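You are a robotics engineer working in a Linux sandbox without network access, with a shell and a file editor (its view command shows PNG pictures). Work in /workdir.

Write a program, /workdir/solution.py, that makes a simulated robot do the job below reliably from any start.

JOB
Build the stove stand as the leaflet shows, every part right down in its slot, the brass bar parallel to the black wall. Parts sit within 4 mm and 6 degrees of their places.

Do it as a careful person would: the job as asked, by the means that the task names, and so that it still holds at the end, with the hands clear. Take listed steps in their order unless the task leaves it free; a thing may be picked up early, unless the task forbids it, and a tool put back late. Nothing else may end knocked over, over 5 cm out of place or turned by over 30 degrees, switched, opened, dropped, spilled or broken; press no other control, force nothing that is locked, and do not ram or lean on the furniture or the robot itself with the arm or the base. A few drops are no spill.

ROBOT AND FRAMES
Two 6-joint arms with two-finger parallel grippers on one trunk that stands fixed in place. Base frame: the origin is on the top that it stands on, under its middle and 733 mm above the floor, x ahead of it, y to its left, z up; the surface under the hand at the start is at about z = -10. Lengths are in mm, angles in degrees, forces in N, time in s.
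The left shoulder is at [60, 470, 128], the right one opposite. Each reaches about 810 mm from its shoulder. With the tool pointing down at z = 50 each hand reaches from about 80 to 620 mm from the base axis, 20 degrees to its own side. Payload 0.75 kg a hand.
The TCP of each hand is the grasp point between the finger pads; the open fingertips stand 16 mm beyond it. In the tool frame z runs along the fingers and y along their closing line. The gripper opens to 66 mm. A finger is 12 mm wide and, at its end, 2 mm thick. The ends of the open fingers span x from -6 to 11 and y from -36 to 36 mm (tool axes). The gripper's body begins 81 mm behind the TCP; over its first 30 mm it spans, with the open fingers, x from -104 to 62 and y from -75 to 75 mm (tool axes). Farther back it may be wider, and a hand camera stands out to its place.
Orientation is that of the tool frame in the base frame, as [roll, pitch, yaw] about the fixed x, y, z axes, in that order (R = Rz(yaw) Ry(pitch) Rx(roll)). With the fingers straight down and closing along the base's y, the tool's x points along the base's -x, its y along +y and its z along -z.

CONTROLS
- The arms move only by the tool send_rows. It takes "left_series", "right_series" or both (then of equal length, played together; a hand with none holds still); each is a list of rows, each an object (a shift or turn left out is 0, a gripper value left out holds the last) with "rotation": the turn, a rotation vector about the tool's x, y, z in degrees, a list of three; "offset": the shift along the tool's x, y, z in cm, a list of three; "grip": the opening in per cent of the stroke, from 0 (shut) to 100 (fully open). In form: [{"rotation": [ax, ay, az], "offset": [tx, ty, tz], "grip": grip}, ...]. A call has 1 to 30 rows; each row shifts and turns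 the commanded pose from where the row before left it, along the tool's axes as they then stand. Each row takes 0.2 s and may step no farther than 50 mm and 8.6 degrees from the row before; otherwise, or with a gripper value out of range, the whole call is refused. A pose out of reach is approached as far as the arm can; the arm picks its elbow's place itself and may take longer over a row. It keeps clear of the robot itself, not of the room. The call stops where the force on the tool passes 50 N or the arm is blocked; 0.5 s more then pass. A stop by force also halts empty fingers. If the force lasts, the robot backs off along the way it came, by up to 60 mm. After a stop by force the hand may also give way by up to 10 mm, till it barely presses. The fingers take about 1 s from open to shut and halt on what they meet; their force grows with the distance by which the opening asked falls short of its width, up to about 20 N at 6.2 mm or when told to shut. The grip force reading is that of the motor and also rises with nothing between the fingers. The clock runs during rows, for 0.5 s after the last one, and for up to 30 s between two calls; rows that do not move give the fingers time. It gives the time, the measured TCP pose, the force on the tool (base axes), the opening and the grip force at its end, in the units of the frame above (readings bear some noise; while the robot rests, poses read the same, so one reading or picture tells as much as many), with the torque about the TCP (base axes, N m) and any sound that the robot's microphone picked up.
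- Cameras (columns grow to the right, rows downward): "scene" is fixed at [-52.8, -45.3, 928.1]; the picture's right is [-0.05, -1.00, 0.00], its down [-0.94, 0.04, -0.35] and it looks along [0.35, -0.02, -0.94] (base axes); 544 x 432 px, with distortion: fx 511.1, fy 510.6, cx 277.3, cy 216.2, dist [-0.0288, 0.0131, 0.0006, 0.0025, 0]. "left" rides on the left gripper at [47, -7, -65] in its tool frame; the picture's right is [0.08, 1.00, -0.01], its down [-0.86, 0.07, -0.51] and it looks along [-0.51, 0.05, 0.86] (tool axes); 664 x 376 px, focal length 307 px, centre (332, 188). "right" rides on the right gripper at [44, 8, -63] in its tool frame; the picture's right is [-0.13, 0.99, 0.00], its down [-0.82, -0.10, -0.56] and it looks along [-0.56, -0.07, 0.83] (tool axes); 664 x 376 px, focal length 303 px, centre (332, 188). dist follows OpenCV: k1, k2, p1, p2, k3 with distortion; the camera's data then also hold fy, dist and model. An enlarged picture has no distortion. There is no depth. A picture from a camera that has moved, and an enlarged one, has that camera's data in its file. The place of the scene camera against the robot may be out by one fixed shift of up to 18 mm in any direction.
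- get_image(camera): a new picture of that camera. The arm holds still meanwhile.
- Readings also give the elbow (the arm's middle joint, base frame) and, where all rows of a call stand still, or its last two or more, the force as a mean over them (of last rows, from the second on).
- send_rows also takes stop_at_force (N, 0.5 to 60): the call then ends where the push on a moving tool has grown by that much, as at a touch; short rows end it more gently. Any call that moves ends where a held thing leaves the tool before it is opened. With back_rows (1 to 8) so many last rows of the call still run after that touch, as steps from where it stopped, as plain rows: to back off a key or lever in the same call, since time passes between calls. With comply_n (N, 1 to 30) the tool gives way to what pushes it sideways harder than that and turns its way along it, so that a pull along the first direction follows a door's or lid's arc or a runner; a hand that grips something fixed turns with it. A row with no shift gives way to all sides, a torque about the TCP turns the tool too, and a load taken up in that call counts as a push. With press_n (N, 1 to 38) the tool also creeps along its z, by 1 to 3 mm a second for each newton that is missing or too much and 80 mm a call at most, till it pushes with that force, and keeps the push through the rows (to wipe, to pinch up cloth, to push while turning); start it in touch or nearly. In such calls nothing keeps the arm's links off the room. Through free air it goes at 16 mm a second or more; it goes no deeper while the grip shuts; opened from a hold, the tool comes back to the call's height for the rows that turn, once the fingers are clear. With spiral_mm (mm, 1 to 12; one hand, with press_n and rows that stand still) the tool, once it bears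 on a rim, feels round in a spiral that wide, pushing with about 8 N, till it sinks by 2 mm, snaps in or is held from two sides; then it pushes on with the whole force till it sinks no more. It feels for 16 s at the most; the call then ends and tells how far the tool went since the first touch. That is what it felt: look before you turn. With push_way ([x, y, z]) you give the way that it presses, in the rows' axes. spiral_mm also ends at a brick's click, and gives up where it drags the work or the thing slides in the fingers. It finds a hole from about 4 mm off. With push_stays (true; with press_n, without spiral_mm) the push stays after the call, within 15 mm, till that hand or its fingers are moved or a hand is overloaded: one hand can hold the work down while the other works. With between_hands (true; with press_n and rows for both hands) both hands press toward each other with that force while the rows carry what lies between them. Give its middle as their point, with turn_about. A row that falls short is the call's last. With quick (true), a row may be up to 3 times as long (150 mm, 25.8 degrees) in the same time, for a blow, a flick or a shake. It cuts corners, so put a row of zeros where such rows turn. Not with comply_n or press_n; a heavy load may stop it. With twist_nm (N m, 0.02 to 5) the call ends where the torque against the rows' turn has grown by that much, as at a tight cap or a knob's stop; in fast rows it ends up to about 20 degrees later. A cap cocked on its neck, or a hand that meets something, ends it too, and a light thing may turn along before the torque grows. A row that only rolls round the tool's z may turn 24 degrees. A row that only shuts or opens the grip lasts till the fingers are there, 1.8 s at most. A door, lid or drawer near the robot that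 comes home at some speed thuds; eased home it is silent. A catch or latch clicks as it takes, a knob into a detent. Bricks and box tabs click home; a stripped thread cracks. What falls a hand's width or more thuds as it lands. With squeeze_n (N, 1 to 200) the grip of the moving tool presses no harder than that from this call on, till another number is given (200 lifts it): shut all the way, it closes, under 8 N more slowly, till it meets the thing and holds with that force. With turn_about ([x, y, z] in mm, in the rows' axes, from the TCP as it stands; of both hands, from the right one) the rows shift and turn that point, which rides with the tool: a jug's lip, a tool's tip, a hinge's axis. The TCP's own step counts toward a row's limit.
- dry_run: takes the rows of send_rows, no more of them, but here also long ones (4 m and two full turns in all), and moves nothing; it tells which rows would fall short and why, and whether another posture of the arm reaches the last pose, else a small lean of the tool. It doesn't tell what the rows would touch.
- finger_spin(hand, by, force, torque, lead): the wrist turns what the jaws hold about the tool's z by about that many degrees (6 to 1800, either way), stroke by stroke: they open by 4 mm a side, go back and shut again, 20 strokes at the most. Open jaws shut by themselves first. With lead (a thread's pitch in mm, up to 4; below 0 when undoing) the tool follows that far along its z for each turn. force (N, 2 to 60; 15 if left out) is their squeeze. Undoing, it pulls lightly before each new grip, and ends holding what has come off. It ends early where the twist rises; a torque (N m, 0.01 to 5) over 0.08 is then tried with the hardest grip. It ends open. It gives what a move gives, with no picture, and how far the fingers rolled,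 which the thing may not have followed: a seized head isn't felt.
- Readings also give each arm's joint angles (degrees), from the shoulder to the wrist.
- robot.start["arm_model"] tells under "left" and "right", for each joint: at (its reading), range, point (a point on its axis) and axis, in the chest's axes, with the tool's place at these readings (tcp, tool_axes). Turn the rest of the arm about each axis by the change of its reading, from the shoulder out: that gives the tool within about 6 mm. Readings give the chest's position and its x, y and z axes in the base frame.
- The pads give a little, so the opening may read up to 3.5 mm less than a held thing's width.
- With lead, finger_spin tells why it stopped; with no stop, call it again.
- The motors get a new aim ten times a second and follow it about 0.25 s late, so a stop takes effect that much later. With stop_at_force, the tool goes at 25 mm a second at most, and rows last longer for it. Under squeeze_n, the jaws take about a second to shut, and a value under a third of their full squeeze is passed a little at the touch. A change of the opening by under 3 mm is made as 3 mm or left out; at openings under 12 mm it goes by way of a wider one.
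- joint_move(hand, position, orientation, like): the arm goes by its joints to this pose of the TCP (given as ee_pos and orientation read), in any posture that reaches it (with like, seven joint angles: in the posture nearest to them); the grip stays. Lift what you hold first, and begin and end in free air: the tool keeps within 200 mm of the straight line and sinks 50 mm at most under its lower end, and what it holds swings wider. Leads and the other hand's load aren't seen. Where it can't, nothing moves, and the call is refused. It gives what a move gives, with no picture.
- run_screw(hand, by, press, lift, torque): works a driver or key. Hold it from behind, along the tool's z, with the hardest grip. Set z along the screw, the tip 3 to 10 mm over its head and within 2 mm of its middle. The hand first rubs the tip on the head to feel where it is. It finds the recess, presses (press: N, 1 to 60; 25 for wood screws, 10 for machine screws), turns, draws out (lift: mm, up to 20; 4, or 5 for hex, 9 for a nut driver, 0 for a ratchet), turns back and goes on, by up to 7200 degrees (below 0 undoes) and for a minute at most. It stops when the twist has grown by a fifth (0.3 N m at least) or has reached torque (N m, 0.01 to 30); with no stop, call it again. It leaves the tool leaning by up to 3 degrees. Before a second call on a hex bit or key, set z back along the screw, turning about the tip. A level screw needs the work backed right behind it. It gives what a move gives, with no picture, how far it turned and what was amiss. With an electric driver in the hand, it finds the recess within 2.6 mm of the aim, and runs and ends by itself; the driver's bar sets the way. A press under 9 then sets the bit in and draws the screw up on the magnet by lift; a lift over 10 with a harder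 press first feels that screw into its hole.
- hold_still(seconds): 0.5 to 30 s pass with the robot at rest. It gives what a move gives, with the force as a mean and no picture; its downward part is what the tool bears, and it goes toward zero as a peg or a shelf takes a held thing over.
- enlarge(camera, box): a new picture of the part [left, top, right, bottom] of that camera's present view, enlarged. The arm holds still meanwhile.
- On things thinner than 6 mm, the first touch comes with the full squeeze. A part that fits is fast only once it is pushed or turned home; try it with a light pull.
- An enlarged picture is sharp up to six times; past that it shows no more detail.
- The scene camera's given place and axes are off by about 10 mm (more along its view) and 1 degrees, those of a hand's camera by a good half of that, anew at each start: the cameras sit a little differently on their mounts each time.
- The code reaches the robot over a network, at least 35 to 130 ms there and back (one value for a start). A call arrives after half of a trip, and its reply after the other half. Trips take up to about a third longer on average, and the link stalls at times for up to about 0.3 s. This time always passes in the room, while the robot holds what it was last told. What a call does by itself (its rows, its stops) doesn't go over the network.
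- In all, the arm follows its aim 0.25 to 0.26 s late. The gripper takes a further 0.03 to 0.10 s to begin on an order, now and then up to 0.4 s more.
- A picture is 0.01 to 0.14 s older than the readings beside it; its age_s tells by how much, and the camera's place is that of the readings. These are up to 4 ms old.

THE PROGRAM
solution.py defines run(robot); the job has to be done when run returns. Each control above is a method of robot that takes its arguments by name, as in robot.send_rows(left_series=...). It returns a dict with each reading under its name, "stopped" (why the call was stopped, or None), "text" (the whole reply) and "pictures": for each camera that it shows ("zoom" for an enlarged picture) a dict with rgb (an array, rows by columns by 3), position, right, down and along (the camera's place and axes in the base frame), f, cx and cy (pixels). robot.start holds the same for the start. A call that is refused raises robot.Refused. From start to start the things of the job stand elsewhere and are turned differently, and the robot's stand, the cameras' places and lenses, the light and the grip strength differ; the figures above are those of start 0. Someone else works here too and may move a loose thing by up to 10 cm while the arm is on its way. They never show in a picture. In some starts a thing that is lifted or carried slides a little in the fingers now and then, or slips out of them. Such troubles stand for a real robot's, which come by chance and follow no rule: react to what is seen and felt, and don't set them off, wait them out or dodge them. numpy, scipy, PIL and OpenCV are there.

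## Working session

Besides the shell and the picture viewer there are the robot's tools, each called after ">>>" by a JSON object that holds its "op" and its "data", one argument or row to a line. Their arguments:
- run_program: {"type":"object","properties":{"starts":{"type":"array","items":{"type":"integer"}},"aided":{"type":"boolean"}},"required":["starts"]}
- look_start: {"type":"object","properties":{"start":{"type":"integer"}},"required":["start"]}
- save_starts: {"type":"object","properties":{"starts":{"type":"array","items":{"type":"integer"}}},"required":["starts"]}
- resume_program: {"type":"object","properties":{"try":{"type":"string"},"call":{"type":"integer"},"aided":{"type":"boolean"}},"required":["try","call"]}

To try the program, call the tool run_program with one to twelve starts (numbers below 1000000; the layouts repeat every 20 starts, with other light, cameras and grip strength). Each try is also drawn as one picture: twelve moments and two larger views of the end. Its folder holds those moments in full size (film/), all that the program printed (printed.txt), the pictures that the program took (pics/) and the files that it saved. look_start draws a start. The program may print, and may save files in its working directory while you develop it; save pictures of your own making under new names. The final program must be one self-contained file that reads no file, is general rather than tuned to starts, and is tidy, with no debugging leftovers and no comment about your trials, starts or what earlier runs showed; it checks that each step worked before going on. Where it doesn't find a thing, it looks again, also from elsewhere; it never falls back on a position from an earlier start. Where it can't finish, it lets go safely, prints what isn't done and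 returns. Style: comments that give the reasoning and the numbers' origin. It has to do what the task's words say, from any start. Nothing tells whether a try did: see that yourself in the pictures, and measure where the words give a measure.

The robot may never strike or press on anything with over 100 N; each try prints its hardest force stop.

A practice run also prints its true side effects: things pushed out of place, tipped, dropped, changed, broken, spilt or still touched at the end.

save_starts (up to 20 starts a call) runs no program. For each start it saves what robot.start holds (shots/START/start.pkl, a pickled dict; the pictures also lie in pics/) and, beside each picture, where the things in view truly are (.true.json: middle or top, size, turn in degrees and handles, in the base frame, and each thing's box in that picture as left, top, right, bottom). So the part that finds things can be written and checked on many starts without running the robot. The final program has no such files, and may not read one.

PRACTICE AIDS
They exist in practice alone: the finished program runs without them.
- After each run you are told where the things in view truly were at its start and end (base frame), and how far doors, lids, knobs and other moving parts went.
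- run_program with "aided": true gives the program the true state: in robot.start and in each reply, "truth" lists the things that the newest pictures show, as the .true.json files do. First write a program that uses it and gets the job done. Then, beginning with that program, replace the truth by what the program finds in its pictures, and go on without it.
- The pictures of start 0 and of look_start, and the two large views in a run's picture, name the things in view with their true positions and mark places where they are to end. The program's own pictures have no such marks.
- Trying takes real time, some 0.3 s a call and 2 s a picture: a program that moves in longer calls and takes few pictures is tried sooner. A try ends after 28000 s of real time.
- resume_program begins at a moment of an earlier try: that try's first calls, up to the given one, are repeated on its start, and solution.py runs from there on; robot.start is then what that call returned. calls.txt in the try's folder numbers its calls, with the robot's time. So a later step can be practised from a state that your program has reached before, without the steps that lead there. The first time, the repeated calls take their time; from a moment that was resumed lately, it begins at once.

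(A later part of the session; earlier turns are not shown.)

```bash
cd /workdir && ls && ls dev src runs && cat mk.sh && wc -l src/* dev/* && df -h . | tail -1
```

```text
__pycache__
dev
mk.sh
mont.py
pics
runs
shots
solution.py
src
start0
tab.py
dev:
base0.py
base1.py
c1.py
c2.py
c3.py
c4.py
c5.py
c6.py
c7.py
c8.py
c9.py
cal.py
h0.py
kin.py
lay.py
plot.py
pre.py
rec18.pkl
t1.py
t2.py
t3.py
v1.py
x1.py
x2.py
x3.py
x4.py
x5.py

runs:
002_start1
003_start10
003_start17
003_start8
004_start8
005_start0
006_start18
007_start38
008_start38
009_start38
010_start21
010_start29
010_start37
011_start29
012_start29
013_start29
014_start29
015_start20
015_start29
016_start29
017_start29
018_start29

src:
a_geom.py
b_vision.py
c_arm.py
e_cal.py
f_job.py
#!/bin/sh
# ./mk.sh [harness files...]
cd /workdir && cat src/*.py "$@" > solution.py && python3 -m py_compile solution.py && wc -l solution.py
   325 src/a_geom.py
   190 src/b_vision.py
   261 src/c_arm.py
    45 src/e_cal.py
   397 src/f_job.py
    17 dev/base0.py
    15 dev/base1.py
    21 dev/c1.py
    32 dev/c2.py
    24 dev/c3.py
    33 dev/c4.py
    12 dev/c5.py
    22 dev/c6.py
    31 dev/c7.py
    53 dev/c8.py
    14 dev/c9.py
    96 dev/cal.py
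    73 dev/h0.py
    20 dev/kin.py
     8 dev/lay.py
    14 dev/plot.py
    52 dev/pre.py
   104 dev/rec18.pkl
    17 dev/t1.py
    23 dev/t2.py
    28 dev/t3.py
     5 dev/v1.py
    25 dev/x1.py
    17 dev/x2.py
    26 dev/x3.py
    15 dev/x4.py
     4 dev/x5.py
  2019 total
/dev/vda        252G  1.9G   80G   3% /
```

```bash
cd /workdir && cat src/a_geom.py
```

```text
"""Builds the stove stand: dish, burner, posts, red walls, black wall, brass bar, steel bar.

The fits leave about half a millimetre, while the arms are read millimetres and degrees off. So
everything is measured against the work itself, by fitting the parts' edges to the pictures of the
two hand cameras: one hand carries a part while the other watches from the side.

Lengths are in mm. A pose is a 4 x 4 matrix; a twist is a shift followed by a rotation vector.
"""
from collections import namedtuple
from contextlib import suppress
from copy import copy
from functools import cached_property
from itertools import product

import cv2
import numpy as np
from numpy.linalg import inv, norm
from scipy.optimize import least_squares
from scipy.spatial import ConvexHull
from scipy.spatial.transform import Rotation

DEG = np.pi / 180
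X, Y, Z = np.eye(3)


# ---------------------------------------------------------------- geometry

def pose(position=(0, 0, 0), axes=np.eye(3)):
    T = np.eye(4)
    T[:3, :3], T[:3, 3] = axes, position
    return T


def shift(x=0, y=0, z=0):
    return pose((x, y, z))


def twist(v):
    return pose(v[:3], cv2.Rodrigues(np.array(v[3:], float))[0])


def untwist(T):
    return np.r_[T[:3, 3], Rotation.from_matrix(T[:3, :3]).as_rotvec()]


def turn(axis, angle):
    return twist(np.concatenate([(0, 0, 0), axis * angle]))


def about(point, T):
    """The motion T with its centre of rotation at a point."""
    return pose(point) @ T @ pose(-np.asarray(point))


def apply(T, points):
    return points @ T[:3, :3].T + T[:3, 3]


def blend(A, B, share):
    """The pose that lies a share of the straight way from A to B."""
    return A @ twist(share * untwist(inv(A) @ B))


def yaw_of(T):
    return np.arctan2(T[1, 0], T[0, 0])


def unit(v):
    return v / (norm(v, axis=-1, keepdims=True) + 1e-12)


def spread(x, y, z, roll, pitch, yaw):
    """Standard deviations of a pose along and about its own axes, from mm and degrees."""
    return np.array([x, y, z, roll * DEG, pitch * DEG, yaw * DEG])


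def rectangle(half_x, half_y, z, x=0, y=0):
    signs = [(-1, -1), (1, -1), (1, 1), (-1, 1), (-1, -1)]
    return np.array([(x + i * half_x, y + j * half_y, z) for i, j in signs], float)


def circle(radius, z, sides=60):
    angles = np.linspace(0, 2 * np.pi, sides + 1)
    return np.c_[radius * np.cos(angles), radius * np.sin(angles), np.full(sides + 1, z)]


def solid(*outlines):
    """The convex hull of some outlines, as planes (a, b, c, d) that are negative inside."""
    return np.unique(ConvexHull(np.vstack(outlines)).equations.round(6), axis=0)


def block(half_x, half_y, bottom, top, x=0, y=0):
    return solid(rectangle(half_x, half_y, bottom, x, y), rectangle(half_x, half_y, top, x, y))


def clearance(points, solids):
    """About how far the nearest of the points stays from the solids; negative inside."""
    return min((points @ s[:, :3].T + s[:, 3]).max(axis=1).min() for s in solids)


def hidden(points, eye, solids):
    """Which points have a solid between them and the eye."""
    result = np.zeros(len(points), bool)
    for planes in solids:
        # Solids count as 0.1 mm smaller, so that an edge isn't hidden by the face that it lies on.
        near = points @ planes[:, :3].T + planes[:, 3] + 0.1
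        slope = eye @ planes[:, :3].T + planes[:, 3] + 0.1 - near
        crossing = -near / np.where(slope == 0, 1e-9, slope)
        enters = np.where(slope < 0, crossing, 0).max(axis=1)
        leaves = np.where(slope >= 0, crossing, 1).min(axis=1)
        result |= enters < leaves
    return result


class Shape:
    """Points along a thing's edges, the edges' directions there, and its bulk as convex solids."""

    def __init__(self, points=(), directions=(), solids=()):
        self.points = np.reshape(points, (-1, 3))
        self.directions = np.reshape(directions, (-1, 3))
        self.solids = list(solids)

    @classmethod
    def drawn(cls, lines, solids, step):
        points, directions = [], []
        for line in lines:
            for a, b in zip(line[:-1], line[1:]):
                count = max(1, round(norm(b - a) / step))
                points += [a + (b - a) * (i + 0.5) / count for i in range(count)]
                directions += [unit(b - a)] * count
        return cls(points, directions, solids)

    @cached_property
    def bounds(self):
        return self.points.min(axis=0), self.points.max(axis=0)

    def at(self, T):
        back = inv(T)
        return Shape(apply(T, self.points), self.directions @ T[:3, :3].T,
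                     [s @ back for s in self.solids])

    def scaled(self, factor):
        return Shape(self.points * factor, self.directions,
                     [s * (1, 1, 1, factor) for s in self.solids])

    def thinned(self, step):
        return Shape(self.points[::step], self.directions[::step], self.solids)

    def __add__(self, other):
        return Shape(np.vstack([self.points, other.points]),
                     np.vstack([self.directions, other.directions]), self.solids + other.solids)


def distance(shape, others):
    """How far a shape stays from some others, up to 30 mm."""
    result = 30
    for other in others:
        if np.all(np.maximum(shape.bounds[0] - other.bounds[1],
                             other.bounds[0] - shape.bounds[1]) < 30):
            result = min(result, clearance(shape.points, other.solids),
                         clearance(other.points, shape.solids))
    return result


# ---------------------------------------------------------------- the kit

# The proportions are measured in enlarged pictures, for a foot 150 wide. The kit's size varies
# as a whole and is found at run time. Each thing's origin is the middle of its underside.
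FOOT_TOP = 24
SOCKET_OFFSET = 52
SOCKET_FLOOR = 5
RECESS_FLOOR = 18
DISH_RADIUS, DISH_HEIGHT, DISH_FLOOR = 29, 16, 2
BURNER_RADIUS, BURNER_HEIGHT = 26.5, 36
POST_HALF, POST_HEIGHT = 9, 93
WALL_HALF, WALL_HEIGHT, NOTCH_DEPTH = 47, 70, 12
BAR_HALF, BAR_HEIGHT = 64, 22
PLATE_HALF = 1.25
POST_SLOTS = (-75, -25, 25, 75)
PLATE_SLOTS = (-95, -57, -19, 19, 57, 95)
CORNERS = list(product((-1, 1), repeat=2))


def foot_shape():
    sockets = [rectangle(9.4, 9.4, FOOT_TOP, i * SOCKET_OFFSET, j * SOCKET_OFFSET)
               for i, j in CORNERS]
    return (Shape.drawn([rectangle(74.9, 74.9, FOOT_TOP), circle(30, FOOT_TOP)],
                        [block(75, 75, 0, FOOT_TOP)], 4)
            + Shape.drawn(sockets, [], 2))


def holder_shape(half_x, half_y, height):
    top = rectangle(half_x, half_y, height)
    uprights = [np.array([p, p * (1, 1, 0)]) for p in top[:4]]
    return Shape.drawn([top, top * (1, 1, 0), *uprights], [block(half_x, half_y, 0, height)], 4)


def dish_shape():
    lines = [circle(DISH_RADIUS, DISH_HEIGHT), circle(DISH_RADIUS - 1, DISH_HEIGHT),
             circle(DISH_RADIUS, 0)]
    return Shape.drawn(lines, [solid(lines[0], lines[2])], 3)


def burner_shape():
    lines = [circle(20.5, BURNER_HEIGHT), circle(BURNER_RADIUS, 28), circle(BURNER_RADIUS, 5)]
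    return Shape.drawn(lines, [solid(*(line[::2] for line in lines))], 3)


def post_shape():
    """A square bar with a groove 3.7 wide and 5 deep down each side."""
    h, lip, core = POST_HALF, 1.85, POST_HALF - 5
    side = np.array([(h, -h, 0), (h, -lip, 0), (core, -lip, 0), (core, lip, 0), (h, lip, 0),
                     (h, h, 0)])
    up = Z * POST_HEIGHT
    lines = [side, side + up] + [np.array([p, p + up]) for p in side[[0, 1, 4]]]
    solids = [block((h - lip) / 2, (h - lip) / 2, 0, POST_HEIGHT, i * (h + lip) / 2,
                    j * (h + lip) / 2) for i, j in CORNERS]
    return Shape.drawn([apply(turn(Z, k * 90 * DEG), line) for k in range(4) for line in lines],
                       solids + [block(core, core, 0, POST_HEIGHT)], 2)


def plate_shape(half_profile, half_length, height):
    """A plate along x, from the right half of its outline as (x, z)."""
    half = np.array([(x, PLATE_HALF, z) for x, z in half_profile])
    lines = [half * (i, j, 1) for i, j in CORNERS]
    lines += [np.array([(i * half_length, y, z) for y in (-PLATE_HALF, PLATE_HALF)])
              for i in (-1, 1) for z in (0, height)]
    return Shape.drawn(lines, [block(half_length, PLATE_HALF, 0, height)], 1.6)


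def wall_shape(port):
    h = WALL_HEIGHT
    under = [(24, 0)] if port else [(0, 0)]
    notch = [(4.9, h), (1.9, h - 3), (1.9, h - NOTCH_DEPTH), (0, h - NOTCH_DEPTH)]
    return plate_shape(under + [(WALL_HALF, 0), (WALL_HALF, h)] + notch, WALL_HALF, h)


def bar_shape(lap_on_top):
    """A bar with four teeth at each end of its top, and a lap half way through its middle."""
    h = BAR_HEIGHT
    teeth = [p for x in (56, 46, 36, 26) for p in ((x + 3, h), (x, h - 2), (x - 3, h))]
    rest = [(BAR_HALF, 0), (BAR_HALF, h)] + teeth
    if lap_on_top:
        profile = [(0, 0)] + rest + [(3.9, h), (1.8, h - 2), (1.8, h / 2), (0, h / 2)]
    else:
        profile = [(0, h / 2), (1.8, h / 2), (1.8, 2), (3.9, 0)] + rest + [(0, h)]
    return plate_shape(profile, BAR_HALF, h)


SHAPES = {
    "foot": foot_shape(),
    "post holder": holder_shape(105, 30, 22),
    "plate holder": holder_shape(115, 75, 20),
    "dish": dish_shape(),
    "burner": burner_shape(),
    "post": post_shape(),
    "red wall": wall_shape(port=False),
    "black wall": wall_shape(port=True),
    "brass bar": bar_shape(lap_on_top=True),
    "steel bar": bar_shape(lap_on_top=False),
}

# How far above its seat a part begins to enter it, and its play while it stands in a slot.
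ENTRY = {"dish": FOOT_TOP - RECESS_FLOOR, "burner": DISH_HEIGHT - DISH_FLOOR,
         "post": FOOT_TOP - SOCKET_FLOOR, "wall": SOCKET_FLOOR + POST_HEIGHT - FOOT_TOP,
         "bar": NOTCH_DEPTH}
# How far a part's ends lie from its middle, and how much they may be off along and across it.
SLACK = {"dish": (0, .8, .8), "burner": (0, 1.2, 1.2), "post": (POST_HALF, .7, .7),
         "wall": (WALL_HALF, 1, .6), "bar": (SOCKET_OFFSET, 1, 1.5)}
PLAY = {"dish": spread(1, 1, 2, 2, 2, .1), "burner": spread(1.5, 1.5, 2, 2, 2, .1),
        "post": spread(1, 1, 1, 1, 1, 4), "wall": spread(1.5, 1, 1, 2.5, .5, .7),
        "bar": spread(1.5, 1, 1, 3, .5, .7)}


# ---------------------------------------------------------------- the gripper

STROKE = 66
FINGERTIP = np.array([2.5, 0, 16])      # middle of the fingers' ends in the tool frame
JOINT_LEVERS = np.array([500, 400, 300, 200, 200, 100])     # the hand's way per radian, roughly
DOWN = turn(Y, np.pi)                   # fingers straight down, camera towards the base's -x


def finger_shape(gap, margin=0.0):
    """The two wedges as the hand's own camera sees them; the slopes are fitted to its pictures."""
    lines, solids = [], []
    for side in (-1, 1):
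        mirror = np.array([1, side, 1])
        near, far = np.array([(7.5, gap / 2 - 0.13, 16), (-2.45, gap / 2 - 0.13, 16)])
        outer = near + 1.67 * Y
        lines += [np.array(line) * mirror for line in (
            (near, far), (outer, outer + 14 * np.array([0.2, 0.44, -1])),
            (far, far + 22 * np.array([-0.36, 0.1, -1])))]
        tip = rectangle(5 + margin, 0.9 + margin, 16 + margin, 2.5, gap / 2 + 0.8)
        root = rectangle(32 + margin, 22 + margin, -81, -5, gap / 2 + 22)
        solids.append(solid(tip * mirror, root * mirror))
    return Shape.drawn(lines, solids, 1)


def gripper_body():
    """The finger rails across y, the bracket along x, and the camera below the bracket's end."""
    boxes = [(30, 75, -120, -81, 0), (88, 28, -160, -81, -26), (16, 20, -81, -55, 50)]
    lines = [rectangle(x, y, z, middle) for x, y, *ends, middle in boxes for z in ends]
    return Shape.drawn(lines, [block(*box) for box in boxes], 12)


GRIPPER_BODY = gripper_body()




def gripper_shape(gap):
    return finger_shape(gap).thinned(3) + GRIPPER_BODY


def bulk(*outlines):
    return Shape.drawn(outlines, [solid(*outlines)], 15)


# The robot's own standing parts: the scene camera's pole with its base, which leans back from the
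# origin, and each arm's base plate and column.
ROBOT_STANDS = [bulk(circle(60, -10, 12), circle(45, 130, 12)),
                bulk(circle(30, 130, 12), circle(30, 450, 12) - 80 * X)] + [
    shape.at(shift(y=side * 470)) for side in (-1, 1) for shape in (
        bulk(rectangle(155, 123, -10, 5), rectangle(155, 123, 15, 5)),
        bulk(circle(75, 0, 12), circle(75, 170, 12)).at(shift(60)))]
```

```bash
cd /workdir && cat src/b_vision.py src/e_cal.py
```

```text
# ---------------------------------------------------------------- fitting shapes to pictures

BINS = 8        # classes of edge direction, 22.5 degrees each


def direction_bin(normals):
    return np.round(np.arctan2(normals[..., 1], normals[..., 0]) / np.pi * BINS).astype(int) % BINS


def colour_gradient(image):
    """Per pixel, the slope (levels per px) of the colour channel that changes most."""
    dx = cv2.Sobel(image, cv2.CV_32F, 1, 0, scale=1 / 8)
    dy = cv2.Sobel(image, cv2.CV_32F, 0, 1, scale=1 / 8)
    channel = (dx * dx + dy * dy).argmax(axis=2)[..., None]
    return [np.take_along_axis(d, channel, 2)[..., 0] for d in (dx, dy)]


def edge_distances(dx, dy, threshold):
    """For each class of direction, each pixel's distance to the nearest edge running that way."""
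    gain = 100
    edges = cv2.Canny((dx * gain).astype(np.int16), (dy * gain).astype(np.int16),
                      threshold * gain, 1.7 * threshold * gain, L2gradient=True)
    rows, columns = np.nonzero(edges)
    classes = np.arctan2(dy[rows, columns], dx[rows, columns]) / np.pi * BINS
    maps = []
    for k in range(BINS):
        chosen = abs((classes - k + BINS / 2) % BINS - BINS / 2) < 1
        blank = np.ones(edges.shape, np.uint8)
        blank[rows[chosen], columns[chosen]] = 0
        maps.append(cv2.distanceTransform(blank, cv2.DIST_L2, 3))
    return np.minimum(maps, 1000)


class View:
    """One picture, with its camera's pose in whichever frame is being worked in."""

    def __init__(self, picture, camera, fingers):
        self.rgb = np.asarray(picture["rgb"])
        self.size = np.array(self.rgb.shape[1::-1])
        self.f = picture["f"]
        # cx and cy count from the picture's corner, array indices from the first pixel's middle.
        self.centre = np.array([picture["cx"], picture["cy"]]) - 0.5
        self.camera = camera
        self.fingers = fingers      # solids in the camera's frame

    def moved(self, camera, fingers):
        """The same picture with better knowledge of where it was taken from."""
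        view = copy(self)
        view.camera, view.fingers = camera, fingers
        return view

    @cached_property
    def image(self):
        return cv2.GaussianBlur(self.rgb.astype(np.float32), (0, 0), 0.8)

    @cached_property
    def gradient(self):
        return colour_gradient(self.image)

    @cached_property
    def threshold(self):
        """The weakest slope that counts as an edge. Most pixels show nothing but the grain."""
        return max(1.0, 2.6 * float(np.percentile(np.hypot(*self.gradient)[::3, ::3], 40)))

    @cached_property
    def distances(self):
        return edge_distances(*self.gradient, self.threshold)

    def project(self, points):
        local = apply(inv(self.camera), points)
        return self.centre + self.f * local[..., :2] / np.maximum(local[..., 2:], 5)

    def shows(self, points, solids=()):
        pixels = self.project(points)
        shown = np.all((pixels > 3) & (pixels < self.size - 4), axis=1)
        shown[shown] = ~hidden(apply(inv(self.camera), points[shown]), np.zeros(3), self.fingers)
        shown[shown] = ~hidden(points[shown], self.camera[:3, 3], solids)
        return shown

    def sample(self, pixels):
        pixels = np.asarray(pixels, np.float32)
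        return cv2.remap(self.image, pixels[..., 0], pixels[..., 1], cv2.INTER_LINEAR,
                         borderMode=cv2.BORDER_REPLICATE)

    def linearise(self, T, points, directions):
        """The edge points' pixels, their normals, and how the pixels follow a twist of T."""
        pixels = self.project(apply(T, points))
        along = unit(self.project(apply(T, points + 0.01 * directions)) - pixels)
        flow = np.stack([(self.project(apply(T @ twist(1e-4 * e), points)) - pixels) / 1e-4
                         for e in np.eye(6)], axis=2)
        return pixels, along[:, ::-1] * (1, -1), flow

    def edge_offsets(self, pixels, normals, reach):
        """How far along each normal the picture has an edge, to a fraction of a pixel, or inf."""
        steps = np.arange(-reach - 1.5, reach + 1.6, 0.5)
        line = pixels[:, None] + steps[:, None] * normals[:, None]
        along = (normals[:, ::-1] * (1, -1))[:, None]
        profile = np.mean([self.sample(line + k * along) for k in (-1.5, 0, 1.5)], axis=0)
        slope = abs(profile[:, 4:] - profile[:, :-4]).max(axis=2) / 2
        before, here, after = slope[:, :-2], slope[:, 1:-1], slope[:, 2:]
        steps = steps[3:-3]
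        peaks = (here >= before) & (here > after) & (here > 0.8 * self.threshold)
        merit = peaks * here * np.exp(-(steps / reach) ** 2)
        best = np.arange(len(pixels)), merit.argmax(axis=1)
        bend = np.minimum(before[best] - 2 * here[best] + after[best], -1e-6)
        offsets = steps[best[1]] + 0.25 * (before[best] - after[best]) / bend
        return np.where(peaks[best], offsets, np.inf)


class Fit:
    """The pose near a guess at which a shape's edges lie best on the edges in some views.

    sigma is the guess's spread and cover holds the solids that may be in the way. Afterwards,
    support is the share of the visible edge points that the pictures bear out, count is the
    number of those points, and error is the spread that is left.
    """

    def __init__(self, shape, guess, sigma, views, cover=(), trials=1500):
        self.shape, self.guess, self.sigma = shape, guess, sigma
        self.views, self.cover = views, list(cover)
        self.pose, self.support, self.count, self.error = guess, 0.0, 0, sigma
        self.search(trials)
        self.refine()

    def visible(self, most):
        """For each view, up to so many of the edge points that it shows, with their directions."""
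        placed = self.shape.at(self.pose)
        for view in self.views:
            shown = np.flatnonzero(view.shows(placed.points, placed.solids + self.cover))
            if len(shown) >= 8:
                shown = shown[np.linspace(0, len(shown) - 1, min(most, len(shown))).astype(int)]
                yield view, self.shape.points[shown], self.shape.directions[shown]

    def search(self, trials):
        """Breeds random poses from coarse to fine; a local fit would stick on a parallel edge."""
        seen = list(self.visible(150 // len(self.views) + 20))
        if not seen or not trials:
            return
        linear = [view.linearise(self.guess, points, ways) for view, points, ways in seen]
        flow = np.vstack([f for *_, f in linear]) * self.sigma
        moments, axes = np.linalg.eigh(np.einsum("nki,nkj->ij", flow, flow) / len(flow))
        pixels_per_sigma = np.sqrt(np.maximum(moments, 1e-9))
        tolerance = max(1.5, 0.6 * pixels_per_sigma[-1])
        random = np.random.default_rng(0)
        tries = random.normal(size=(trials, 6)) * 1.2
        tries[0] = 0
        while True:
            twists = tries * self.sigma
            turns = Rotation.from_rotvec(twists[:, 3:]).as_matrix().transpose(0, 2, 1)
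            hits = []
            for (view, points, _), (_, normals, _) in zip(seen, linear):
                pixels = view.project(apply(self.guess, points @ turns + twists[:, None, :3]))
                pixels = np.clip(pixels + 0.5, 0, view.size - 1).astype(int)
                gaps = view.distances[direction_bin(normals), pixels[..., 1], pixels[..., 0]]
                hits.append(np.maximum(0, 1 - gaps / (1.5 * tolerance)))
            merit = np.hstack(hits).mean(axis=1) - 0.002 * (tries ** 2).sum(axis=1)
            parents = tries[np.argsort(-merit)[:trials // 60]]
            if tolerance <= 1.0:
                break
            tolerance = max(1.0, 0.65 * tolerance)
            steps = random.normal(size=(len(parents), 24, 6))
            steps *= np.minimum(0.6, 0.7 * tolerance / pixels_per_sigma)
            tries = np.vstack([parents, (parents[:, None] + steps @ axes.T).reshape(-1, 6)])
        self.pose = self.guess @ twist(parents[0] * self.sigma)

    def refine(self):
        """Robust Gauss-Newton steps on the distances to the edges, held by the guess."""
        seen = list(self.visible(500))
        if not seen:
            return
        for reach in (4, 3, 3, 2, 2, 2):
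            slopes, offsets = [], []
            for view, points, directions in seen:
                pixels, normals, flow = view.linearise(self.pose, points, directions)
                slopes.append(np.einsum("nk,nki->ni", normals, flow))
                offsets.append(view.edge_offsets(pixels, normals, reach))
            slopes, offsets = np.vstack(slopes), np.concatenate(offsets)
            found = np.isfinite(offsets)
            slopes, offsets, step = slopes[found], offsets[found], np.zeros(6)
            pull = untwist(inv(self.guess) @ self.pose) / self.sigma ** 2
            for _ in range(3):
                weighted = slopes.T / (1 + ((offsets - slopes @ step) / (reach / 4)) ** 2)
                information = weighted @ slopes + np.diag(self.sigma ** -2.0)
                step = np.linalg.solve(information, weighted @ offsets - pull)
            self.pose = self.pose @ twist(step)
        self.count = int((abs(offsets - slopes @ step) < 1.2).sum())
        self.support = self.count / len(found)
        self.error = np.sqrt(np.diag(inv(information)))




# ---------------------------------------------------------------- calibration

def calibrate_mount(arm, views):
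    """Finds where the camera truly sits on the hand, from the open fingers in its pictures."""
    outline = finger_shape(STROKE)
    own = [view.moved(arm.mount, fingers=[]) for view in views]
    fit = Fit(Shape(outline.points, outline.directions), np.eye(4), spread(5, 5, 5, .4, .4, .4),
              own, trials=4000)
    note("mount", arm.side, untwist(fit.pose)[:3], fit.support)
    if fit.support < 0.5:
        raise Trouble(f"the {arm.side} camera doesn't show its fingers")
    arm.mount = inv(fit.pose) @ arm.mount


def calibrate_joints(arms, sightings, foot):
    """Fits the arms' joint errors so that all their sightings show one level foot.

    A sighting is an arm, its joint readings, and the foot's pose in its camera's frame. Returns
    the foot's pose, and the factor by which the foot is larger than the sightings took it to be.
    """
    def unpack(p):
        own = {arm: (c[:10], about(FINGERTIP, twist(np.r_[0, 0, 0, c[10:]])) @ arm.mount)
               for arm, c in zip(arms, p[5:].reshape(-1, 13) * DEG)}
        return pose(p[:3]) @ turn(Z, p[3] * DEG), 1 + p[4] / 100, own

    def misfit(p):
        level, factor, own = unpack(p)
        # Joints are off by a few degrees, and the camera is turned by about half a degree.
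        result = [p[5:] / np.tile([2] * 10 + [0.6] * 3, len(arms))]
        for arm, q, seen in sightings:
            calibration, mount = own[arm]
            camera = arm.forward(q + arm.joint_error(q, calibration)) @ mount
            error = untwist(inv(level) @ camera @ pose(seen[:3, 3] * factor, seen[:3, :3]))
            result.append(error / spread(1, 1, 1, .25, .25, .25))
        return np.concatenate(result)

    start = np.r_[foot[:3, 3], yaw_of(foot) / DEG, np.zeros(1 + 13 * len(arms))]
    solution = least_squares(misfit, start, loss="soft_l1", f_scale=2, max_nfev=40, ftol=1e-4)
    note("joints", len(sightings), solution.x[5:].reshape(-1, 13), solution.fun[26:].reshape(-1, 6).std(0))
    level, factor, own = unpack(solution.x)
    for arm in arms:
        arm.calibration, arm.mount = own[arm]
    return level, factor
```

```bash
cd /workdir && cat src/c_arm.py
```

```text
# ---------------------------------------------------------------- the arms

# Friction and sag about cancel on the way down. Going up they add, and leave the joints this far
# behind, as the readings show. The run-up to a pose is longer than that lag in each joint.
RISING = np.array([0, -1.0, -0.85, 0, 0.45, 0]) * DEG
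LEAD = np.array([-0.15, -0.2, -0.3, -0.2, -0.1, -0.15]) * DEG
RUN_UP = np.array([1.5, -2.8, -2.2, 3, 2.2, 3]) * DEG


class Trouble(Exception):
    """A step didn't work."""


class Arm:
    """One arm with its camera.

    Joint angles are counted alike for both arms: swing, the upper arm's lean from upright, the
    elbow's bend, and the wrist's roll, bend and roll. A "true" pose is one with the calibration
    of the joints applied; the motors' readings and aims are without it.
    """

    def __init__(self, robot, side, readings):
        self.robot, self.side, self.readings = robot, side, readings
        model = robot.start["arm_model"][side]
        shoulder, elbow, wrist = np.array(model["point"])[[1, 3, 5]]
        self.shoulder = shoulder + robot.start["chest position"]
        self.links = norm([elbow - shoulder, wrist - elbow, model["tcp"] - wrist], axis=1)
        self.outward = np.sign(self.shoulder[1])
        self.calibration = np.zeros(10)     # six joint offsets and the sag of joints 2 to 5
        self.aim = self.read()              # the commanded pose, which the robot doesn't report
        self.lead = LEAD.copy()             # by how much each joint's aim must exceed its goal
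        picture = robot.start["pictures"][side]
        axes = Rotation.from_matrix(np.c_[picture["right"], picture["down"], picture["along"]])
        self.mount = inv(self.read()) @ pose(picture["position"], axes.as_matrix())
        self.lens = View(picture, np.eye(4), [])

    # ---- kinematics

    def forward(self, q):
        upper, fore, hand = self.links
        out = upper * np.sin(q[1]) + fore * np.sin(q[1] + q[2])
        up = upper * np.cos(q[1]) + fore * np.cos(q[1] + q[2])
        return (pose(self.shoulder) @ turn(Z, q[0]) @ shift(out, 0, up) @ turn(Y, q[1] + q[2])
                @ turn(Z, q[3]) @ turn(Y, q[4]) @ turn(Z, q[5]) @ shift(z=hand))

    def wrist(self, T):
        """The way from the shoulder to the wrist."""
        return T[:3, 3] - self.links[2] * T[:3, 2] - self.shoulder

    def inverse(self, T):
        upper, fore, _ = self.links
        x, y, z = self.wrist(T)
        cosine = (x * x + y * y + z * z - upper ** 2 - fore ** 2) / (2 * upper * fore)
        bend = np.arccos(np.clip(cosine, -1, 1))
        lean = (np.arctan2(np.hypot(x, y), z)
                - np.arctan2(fore * np.sin(bend), upper + fore * np.cos(bend)))
        swing = np.arctan2(y, x)
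        R = turn(Y, -lean - bend) @ turn(Z, -swing) @ T
        return np.array([swing, lean, bend, np.arctan2(R[1, 2], R[0, 2]),
                         np.arccos(np.clip(R[2, 2], -1, 1)), np.arctan2(R[2, 1], -R[2, 0])])

    @staticmethod
    def joint_error(q, calibration):
        """True minus read joint angles: an offset, and a sag that grows with the weight's lever."""
        fore = q[1] + q[2]
        hand = np.cos(fore) * np.cos(q[3]) * np.sin(q[4]) + np.sin(fore) * np.cos(q[4])
        levers = [0, (np.sin(q[1]) + np.sin(fore)) / 2, np.sin(fore) + 0.3 * hand,
                  -np.sin(fore) * np.sin(q[3]) * np.sin(q[4]), hand, 0]
        return calibration[:6] + np.r_[0, calibration[6:], 0] * levers

    def corrected(self, q):
        """Where the tool truly is at some joint readings."""
        return self.forward(q + self.joint_error(q, self.calibration))

    def motors(self, T):
        """The joint readings at which the tool truly is at T."""
        q = self.inverse(T)
        rough = q - self.joint_error(q, self.calibration)
        return q - self.joint_error(rough, self.calibration)

    def strain(self, T):
        """How close a true pose comes to the arm's limits: 0 is easy, over 1 is out of reach."""
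        if norm(self.wrist(T)) > self.links[:2].sum() - 6:
            return 1 + norm(self.wrist(T)) - self.links[:2].sum() + 6
        _, lean, bend, roll, nod, spin = self.motors(T) / DEG
        # Each joint's angle, where it gets uncomfortable, and its limit less a few degrees.
        ranges = [(lean, 68, 78), (bend, 45, 16), (bend, 135, 152), (nod, 35, 15), (nod, 112, 122),
                  (abs(roll), 70, 110), (abs(spin), 160, 170)]
        return max(0, *((angle - easy) / (limit - easy) for angle, easy, limit in ranges))

    def within_reach(self, T, strain=0.85):
        """T, leant outward as far as it takes for the wrist to get there."""
        axis = unit(np.cross(T[:3, 3] - self.shoulder, Z))
        leant = [about(T[:3, 3], turn(axis, angle * DEG)) @ T for angle in range(0, 61, 4)]
        return min(leant, key=lambda U: max(self.strain(U), strain))

    def bearing(self, point):
        return np.arctan2(*(point - self.shoulder)[1::-1])

    def viewpoint(self, target, distance, lean=0, heading=0, spin=0):
        """The tool's pose at which the camera sees a target just clear of the fingertips.

        The tool leans outward, is turned about the vertical and spun about itself (degrees).
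        """
        T = (turn(Z, self.bearing(target) + heading * DEG) @ turn(Y, -lean * DEG)
             @ turn(Z, spin * DEG) @ DOWN)
        ray = unit(FINGERTIP + 12 * X - self.mount[:3, 3])
        return pose(target - apply(T, self.mount[:3, 3] + distance * ray)) @ T

    def folded(self, swing=0, lean=10):
        """A pose high up and near the shoulder, swung inward by some degrees."""
        return (pose(self.shoulder) @ turn(Z, -self.outward * swing * DEG) @ shift(260, 0, 180)
                @ turn(Y, -lean * DEG) @ DOWN)

    # ---- readings

    def read(self):
        axes = Rotation.from_euler("xyz", self.readings[self.side + "_orientation"], degrees=True)
        return pose(self.readings[self.side + "_ee_pos"], axes.as_matrix())

    def joints(self):
        return self.inverse(self.read())

    def pose(self):
        return self.corrected(self.joints())

    def gap(self):
        return self.readings[self.side + "_finger_gap"]

    def look(self, points=None, margin=0.0):
        """A picture of all that the camera sees, or enlarged on some points (base frame)."""
        camera = self.pose() @ self.mount
        size = self.lens.size
        middle, share = size / 2, 1.0
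        if points is not None:
            local = apply(inv(camera), points)
            pixels = self.lens.project(np.vstack([local - margin * (X + Y),
                                                  local + margin * (X + Y)]))
            low, high = np.clip([pixels.min(axis=0), pixels.max(axis=0)], 0, size)
            share = max(1 / 6, *((high - low) / size))      # no sharper beyond six times
            middle = np.clip((low + high) / 2, size * share / 2, size * (1 - share / 2))
        box = np.r_[middle - size * share / 2, middle + size * share / 2].round().astype(int)
        reply = self.robot.enlarge(camera=self.side, box=box.tolist())
        fingers = finger_shape(self.gap(), margin=0.6).at(inv(self.mount))
        return View(reply["pictures"]["zoom"], camera, fingers.solids)

    # ---- motion

    def send(self, rows, **options):
        reply = self.robot.send_rows(**{self.side + "_series": rows}, **options)
        self.readings.update(reply)
        return reply

    def rows(self, aims):
        steps = [untwist(inv(a) @ b) for a, b in zip([self.aim] + aims, aims)]
        return [{"offset": (s[:3] / 10).tolist(), "rotation": (s[3:] / DEG).tolist()}
                for s in steps]

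    def reset_aim(self):
        """Rows are relative to the commanded pose; this is the one control that sets it outright."""
        keys = {"position": "_ee_pos", "orientation": "_orientation", "like": "_joint angles"}
        self.aim = self.read()
        with suppress(self.robot.Refused):
            self.readings.update(self.robot.joint_move(
                hand=self.side, **{k: self.readings[self.side + v] for k, v in keys.items()}))

    def follow(self, aims):
        """Sends one row per aim and one at rest, for the motors to catch up. False if stopped."""
        aims = aims + aims[-1:]
        for first in range(0, len(aims), 30):
            batch = aims[first:first + 30]
            reply = self.send(self.rows(batch))
            self.aim = batch[-1]
            if reply["stopped"] or "short by" in reply["text"]:
                self.reset_aim()
                return False
        return True

    @staticmethod
    def line(A, B, speed):
        """Aims along the straight way from A to B at a speed in mm/s; a row lasts 0.2 s."""
        way = untwist(inv(A) @ B)
        count = int(np.ceil(max(norm(way[:3]) / (0.2 * speed), norm(way[3:]) / (5 * DEG), 0.1)))
        return [blend(A, B, (i + 1) / count) for i in range(count)]

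    def lower(self, depth, speed=35):
        """Moves the aim straight down, which keeps the joints' friction as approach() left it."""
        end = self.forward(self.motors(shift(z=-depth) @ self.corrected(self.inverse(self.aim))))
        return self.follow(self.line(self.aim, end, speed))

    def lift(self, height):
        """Goes straight up from where the tool is."""
        ends = [self.forward(self.motors(T) + RISING)
                for T in (self.pose(), self.within_reach(shift(z=height) @ self.pose(), 1))]
        return self.follow(self.line(self.aim, ends[0], 80) + self.line(*ends, 50))

    def approach(self, end, run_up):
        """Comes down to some joint aims in free air, each joint from the same side as ever.

        Friction then leaves the joints equally short each time, and the lead makes up for it.
        """
        aims = [self.forward(end + share * run_up) for share in (1, 0.7, 0.4, 0.17, 0)]
        if not self.follow(self.line(self.aim, aims[0], 130) + aims):
            raise Trouble(f"the {self.side} arm was stopped")

    def reach(self, T):
        self.approach(self.motors(T) + self.lead, RUN_UP)
        self.lead = np.clip(self.lead + 0.4 * (self.motors(T) - self.joints()), -DEG, DEG)

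    def align(self, T, point, misfit):
        """Repeats the approach until misfit(), in which 1 stands for the play, is small enough.

        The first joint scatters most, so once it is near it is left stuck. The wrist then steers
        the point (tool frame) sideways and turns it about the vertical.
        """
        def error(U):
            return np.r_[(apply(U, point) - apply(T, point))[:2], untwist(U @ inv(T))[5]]

        goal = self.motors(T)
        for _ in range(2):
            if abs(self.joints() - goal)[0] > 0.3 * DEG:
                self.reach(T)
        slopes = np.array([(error(self.corrected(goal + 1e-4 * e)) - error(self.corrected(goal)))
                           / 1e-4 for e in np.eye(6)]).T
        end = np.r_[self.joints()[0], (goal + self.lead)[1:]]
        expected = slopes[:, 0] * (end - goal)[0]
        for attempt in range(10):
            if misfit() < 0.75 + 0.07 * attempt and abs((self.pose() - T)[2, 3]) < 4:
                break
            end[3:] -= np.clip(np.linalg.solve(slopes[:, 3:], expected), -DEG, DEG)
            self.approach(end, RUN_UP * (0, 1, 1, 1, 1, 1))
            note("  align", error(self.pose()) * (1, 1, 1 / DEG), (self.pose() - T)[2, 3], misfit())
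            expected = error(self.pose()) * max(0.35, 0.7 - 0.15 * attempt)

    def drag(self, path):
        """Pulls along true poses. The soft wrist is aimed ahead by as much as it gives way."""
        lead = self.lead.copy()
        for T in path + path[-1:]:
            if not self.follow(self.line(self.aim, self.forward(self.motors(T) + lead), 50)):
                break
            lead[3:] = np.clip(lead + 0.8 * (self.motors(T) - self.joints()), -12 * DEG, 12 * DEG)[3:]
            note("drag", d6(inv(T) @ self.pose()), lead / DEG, self.readings[self.side + "_contact_force"])

    def swing(self, *poses):
        """Moves through true poses joint by joint, which keeps to the joints' ranges."""
        knots = np.array([self.inverse(self.aim)] + [self.motors(T) + RISING for T in poses])
        fine = np.vstack([knots[:1]] + [np.linspace(a, b, 13)[1:]
                                        for a, b in zip(knots, knots[1:])])
        tools = [self.forward(q) for q in fine]
        steps = np.array([untwist(inv(a) @ b) for a, b in zip(tools, tools[1:])])
        # Eased in and out, the fastest row is 1.57 times the mean of 24 mm or 5 degrees.
        cost = np.maximum(norm(steps[:, :3], axis=1) / 24, norm(steps[:, 3:], axis=1) / (5 * DEG))
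        done = np.r_[0, np.cumsum(cost + 1e-9)]
        shares = (1 - np.cos(np.linspace(0, np.pi, int(done[-1]) + 4)[1:])) / 2
        path = np.array([np.interp(shares * done[-1], done, joint) for joint in fine.T]).T
        return self.follow([self.forward(q) for q in path])

    def open_to(self, gap):
        self.send([{"grip": float(np.clip(100 * gap / STROKE, 0, 100))}, {}])
```

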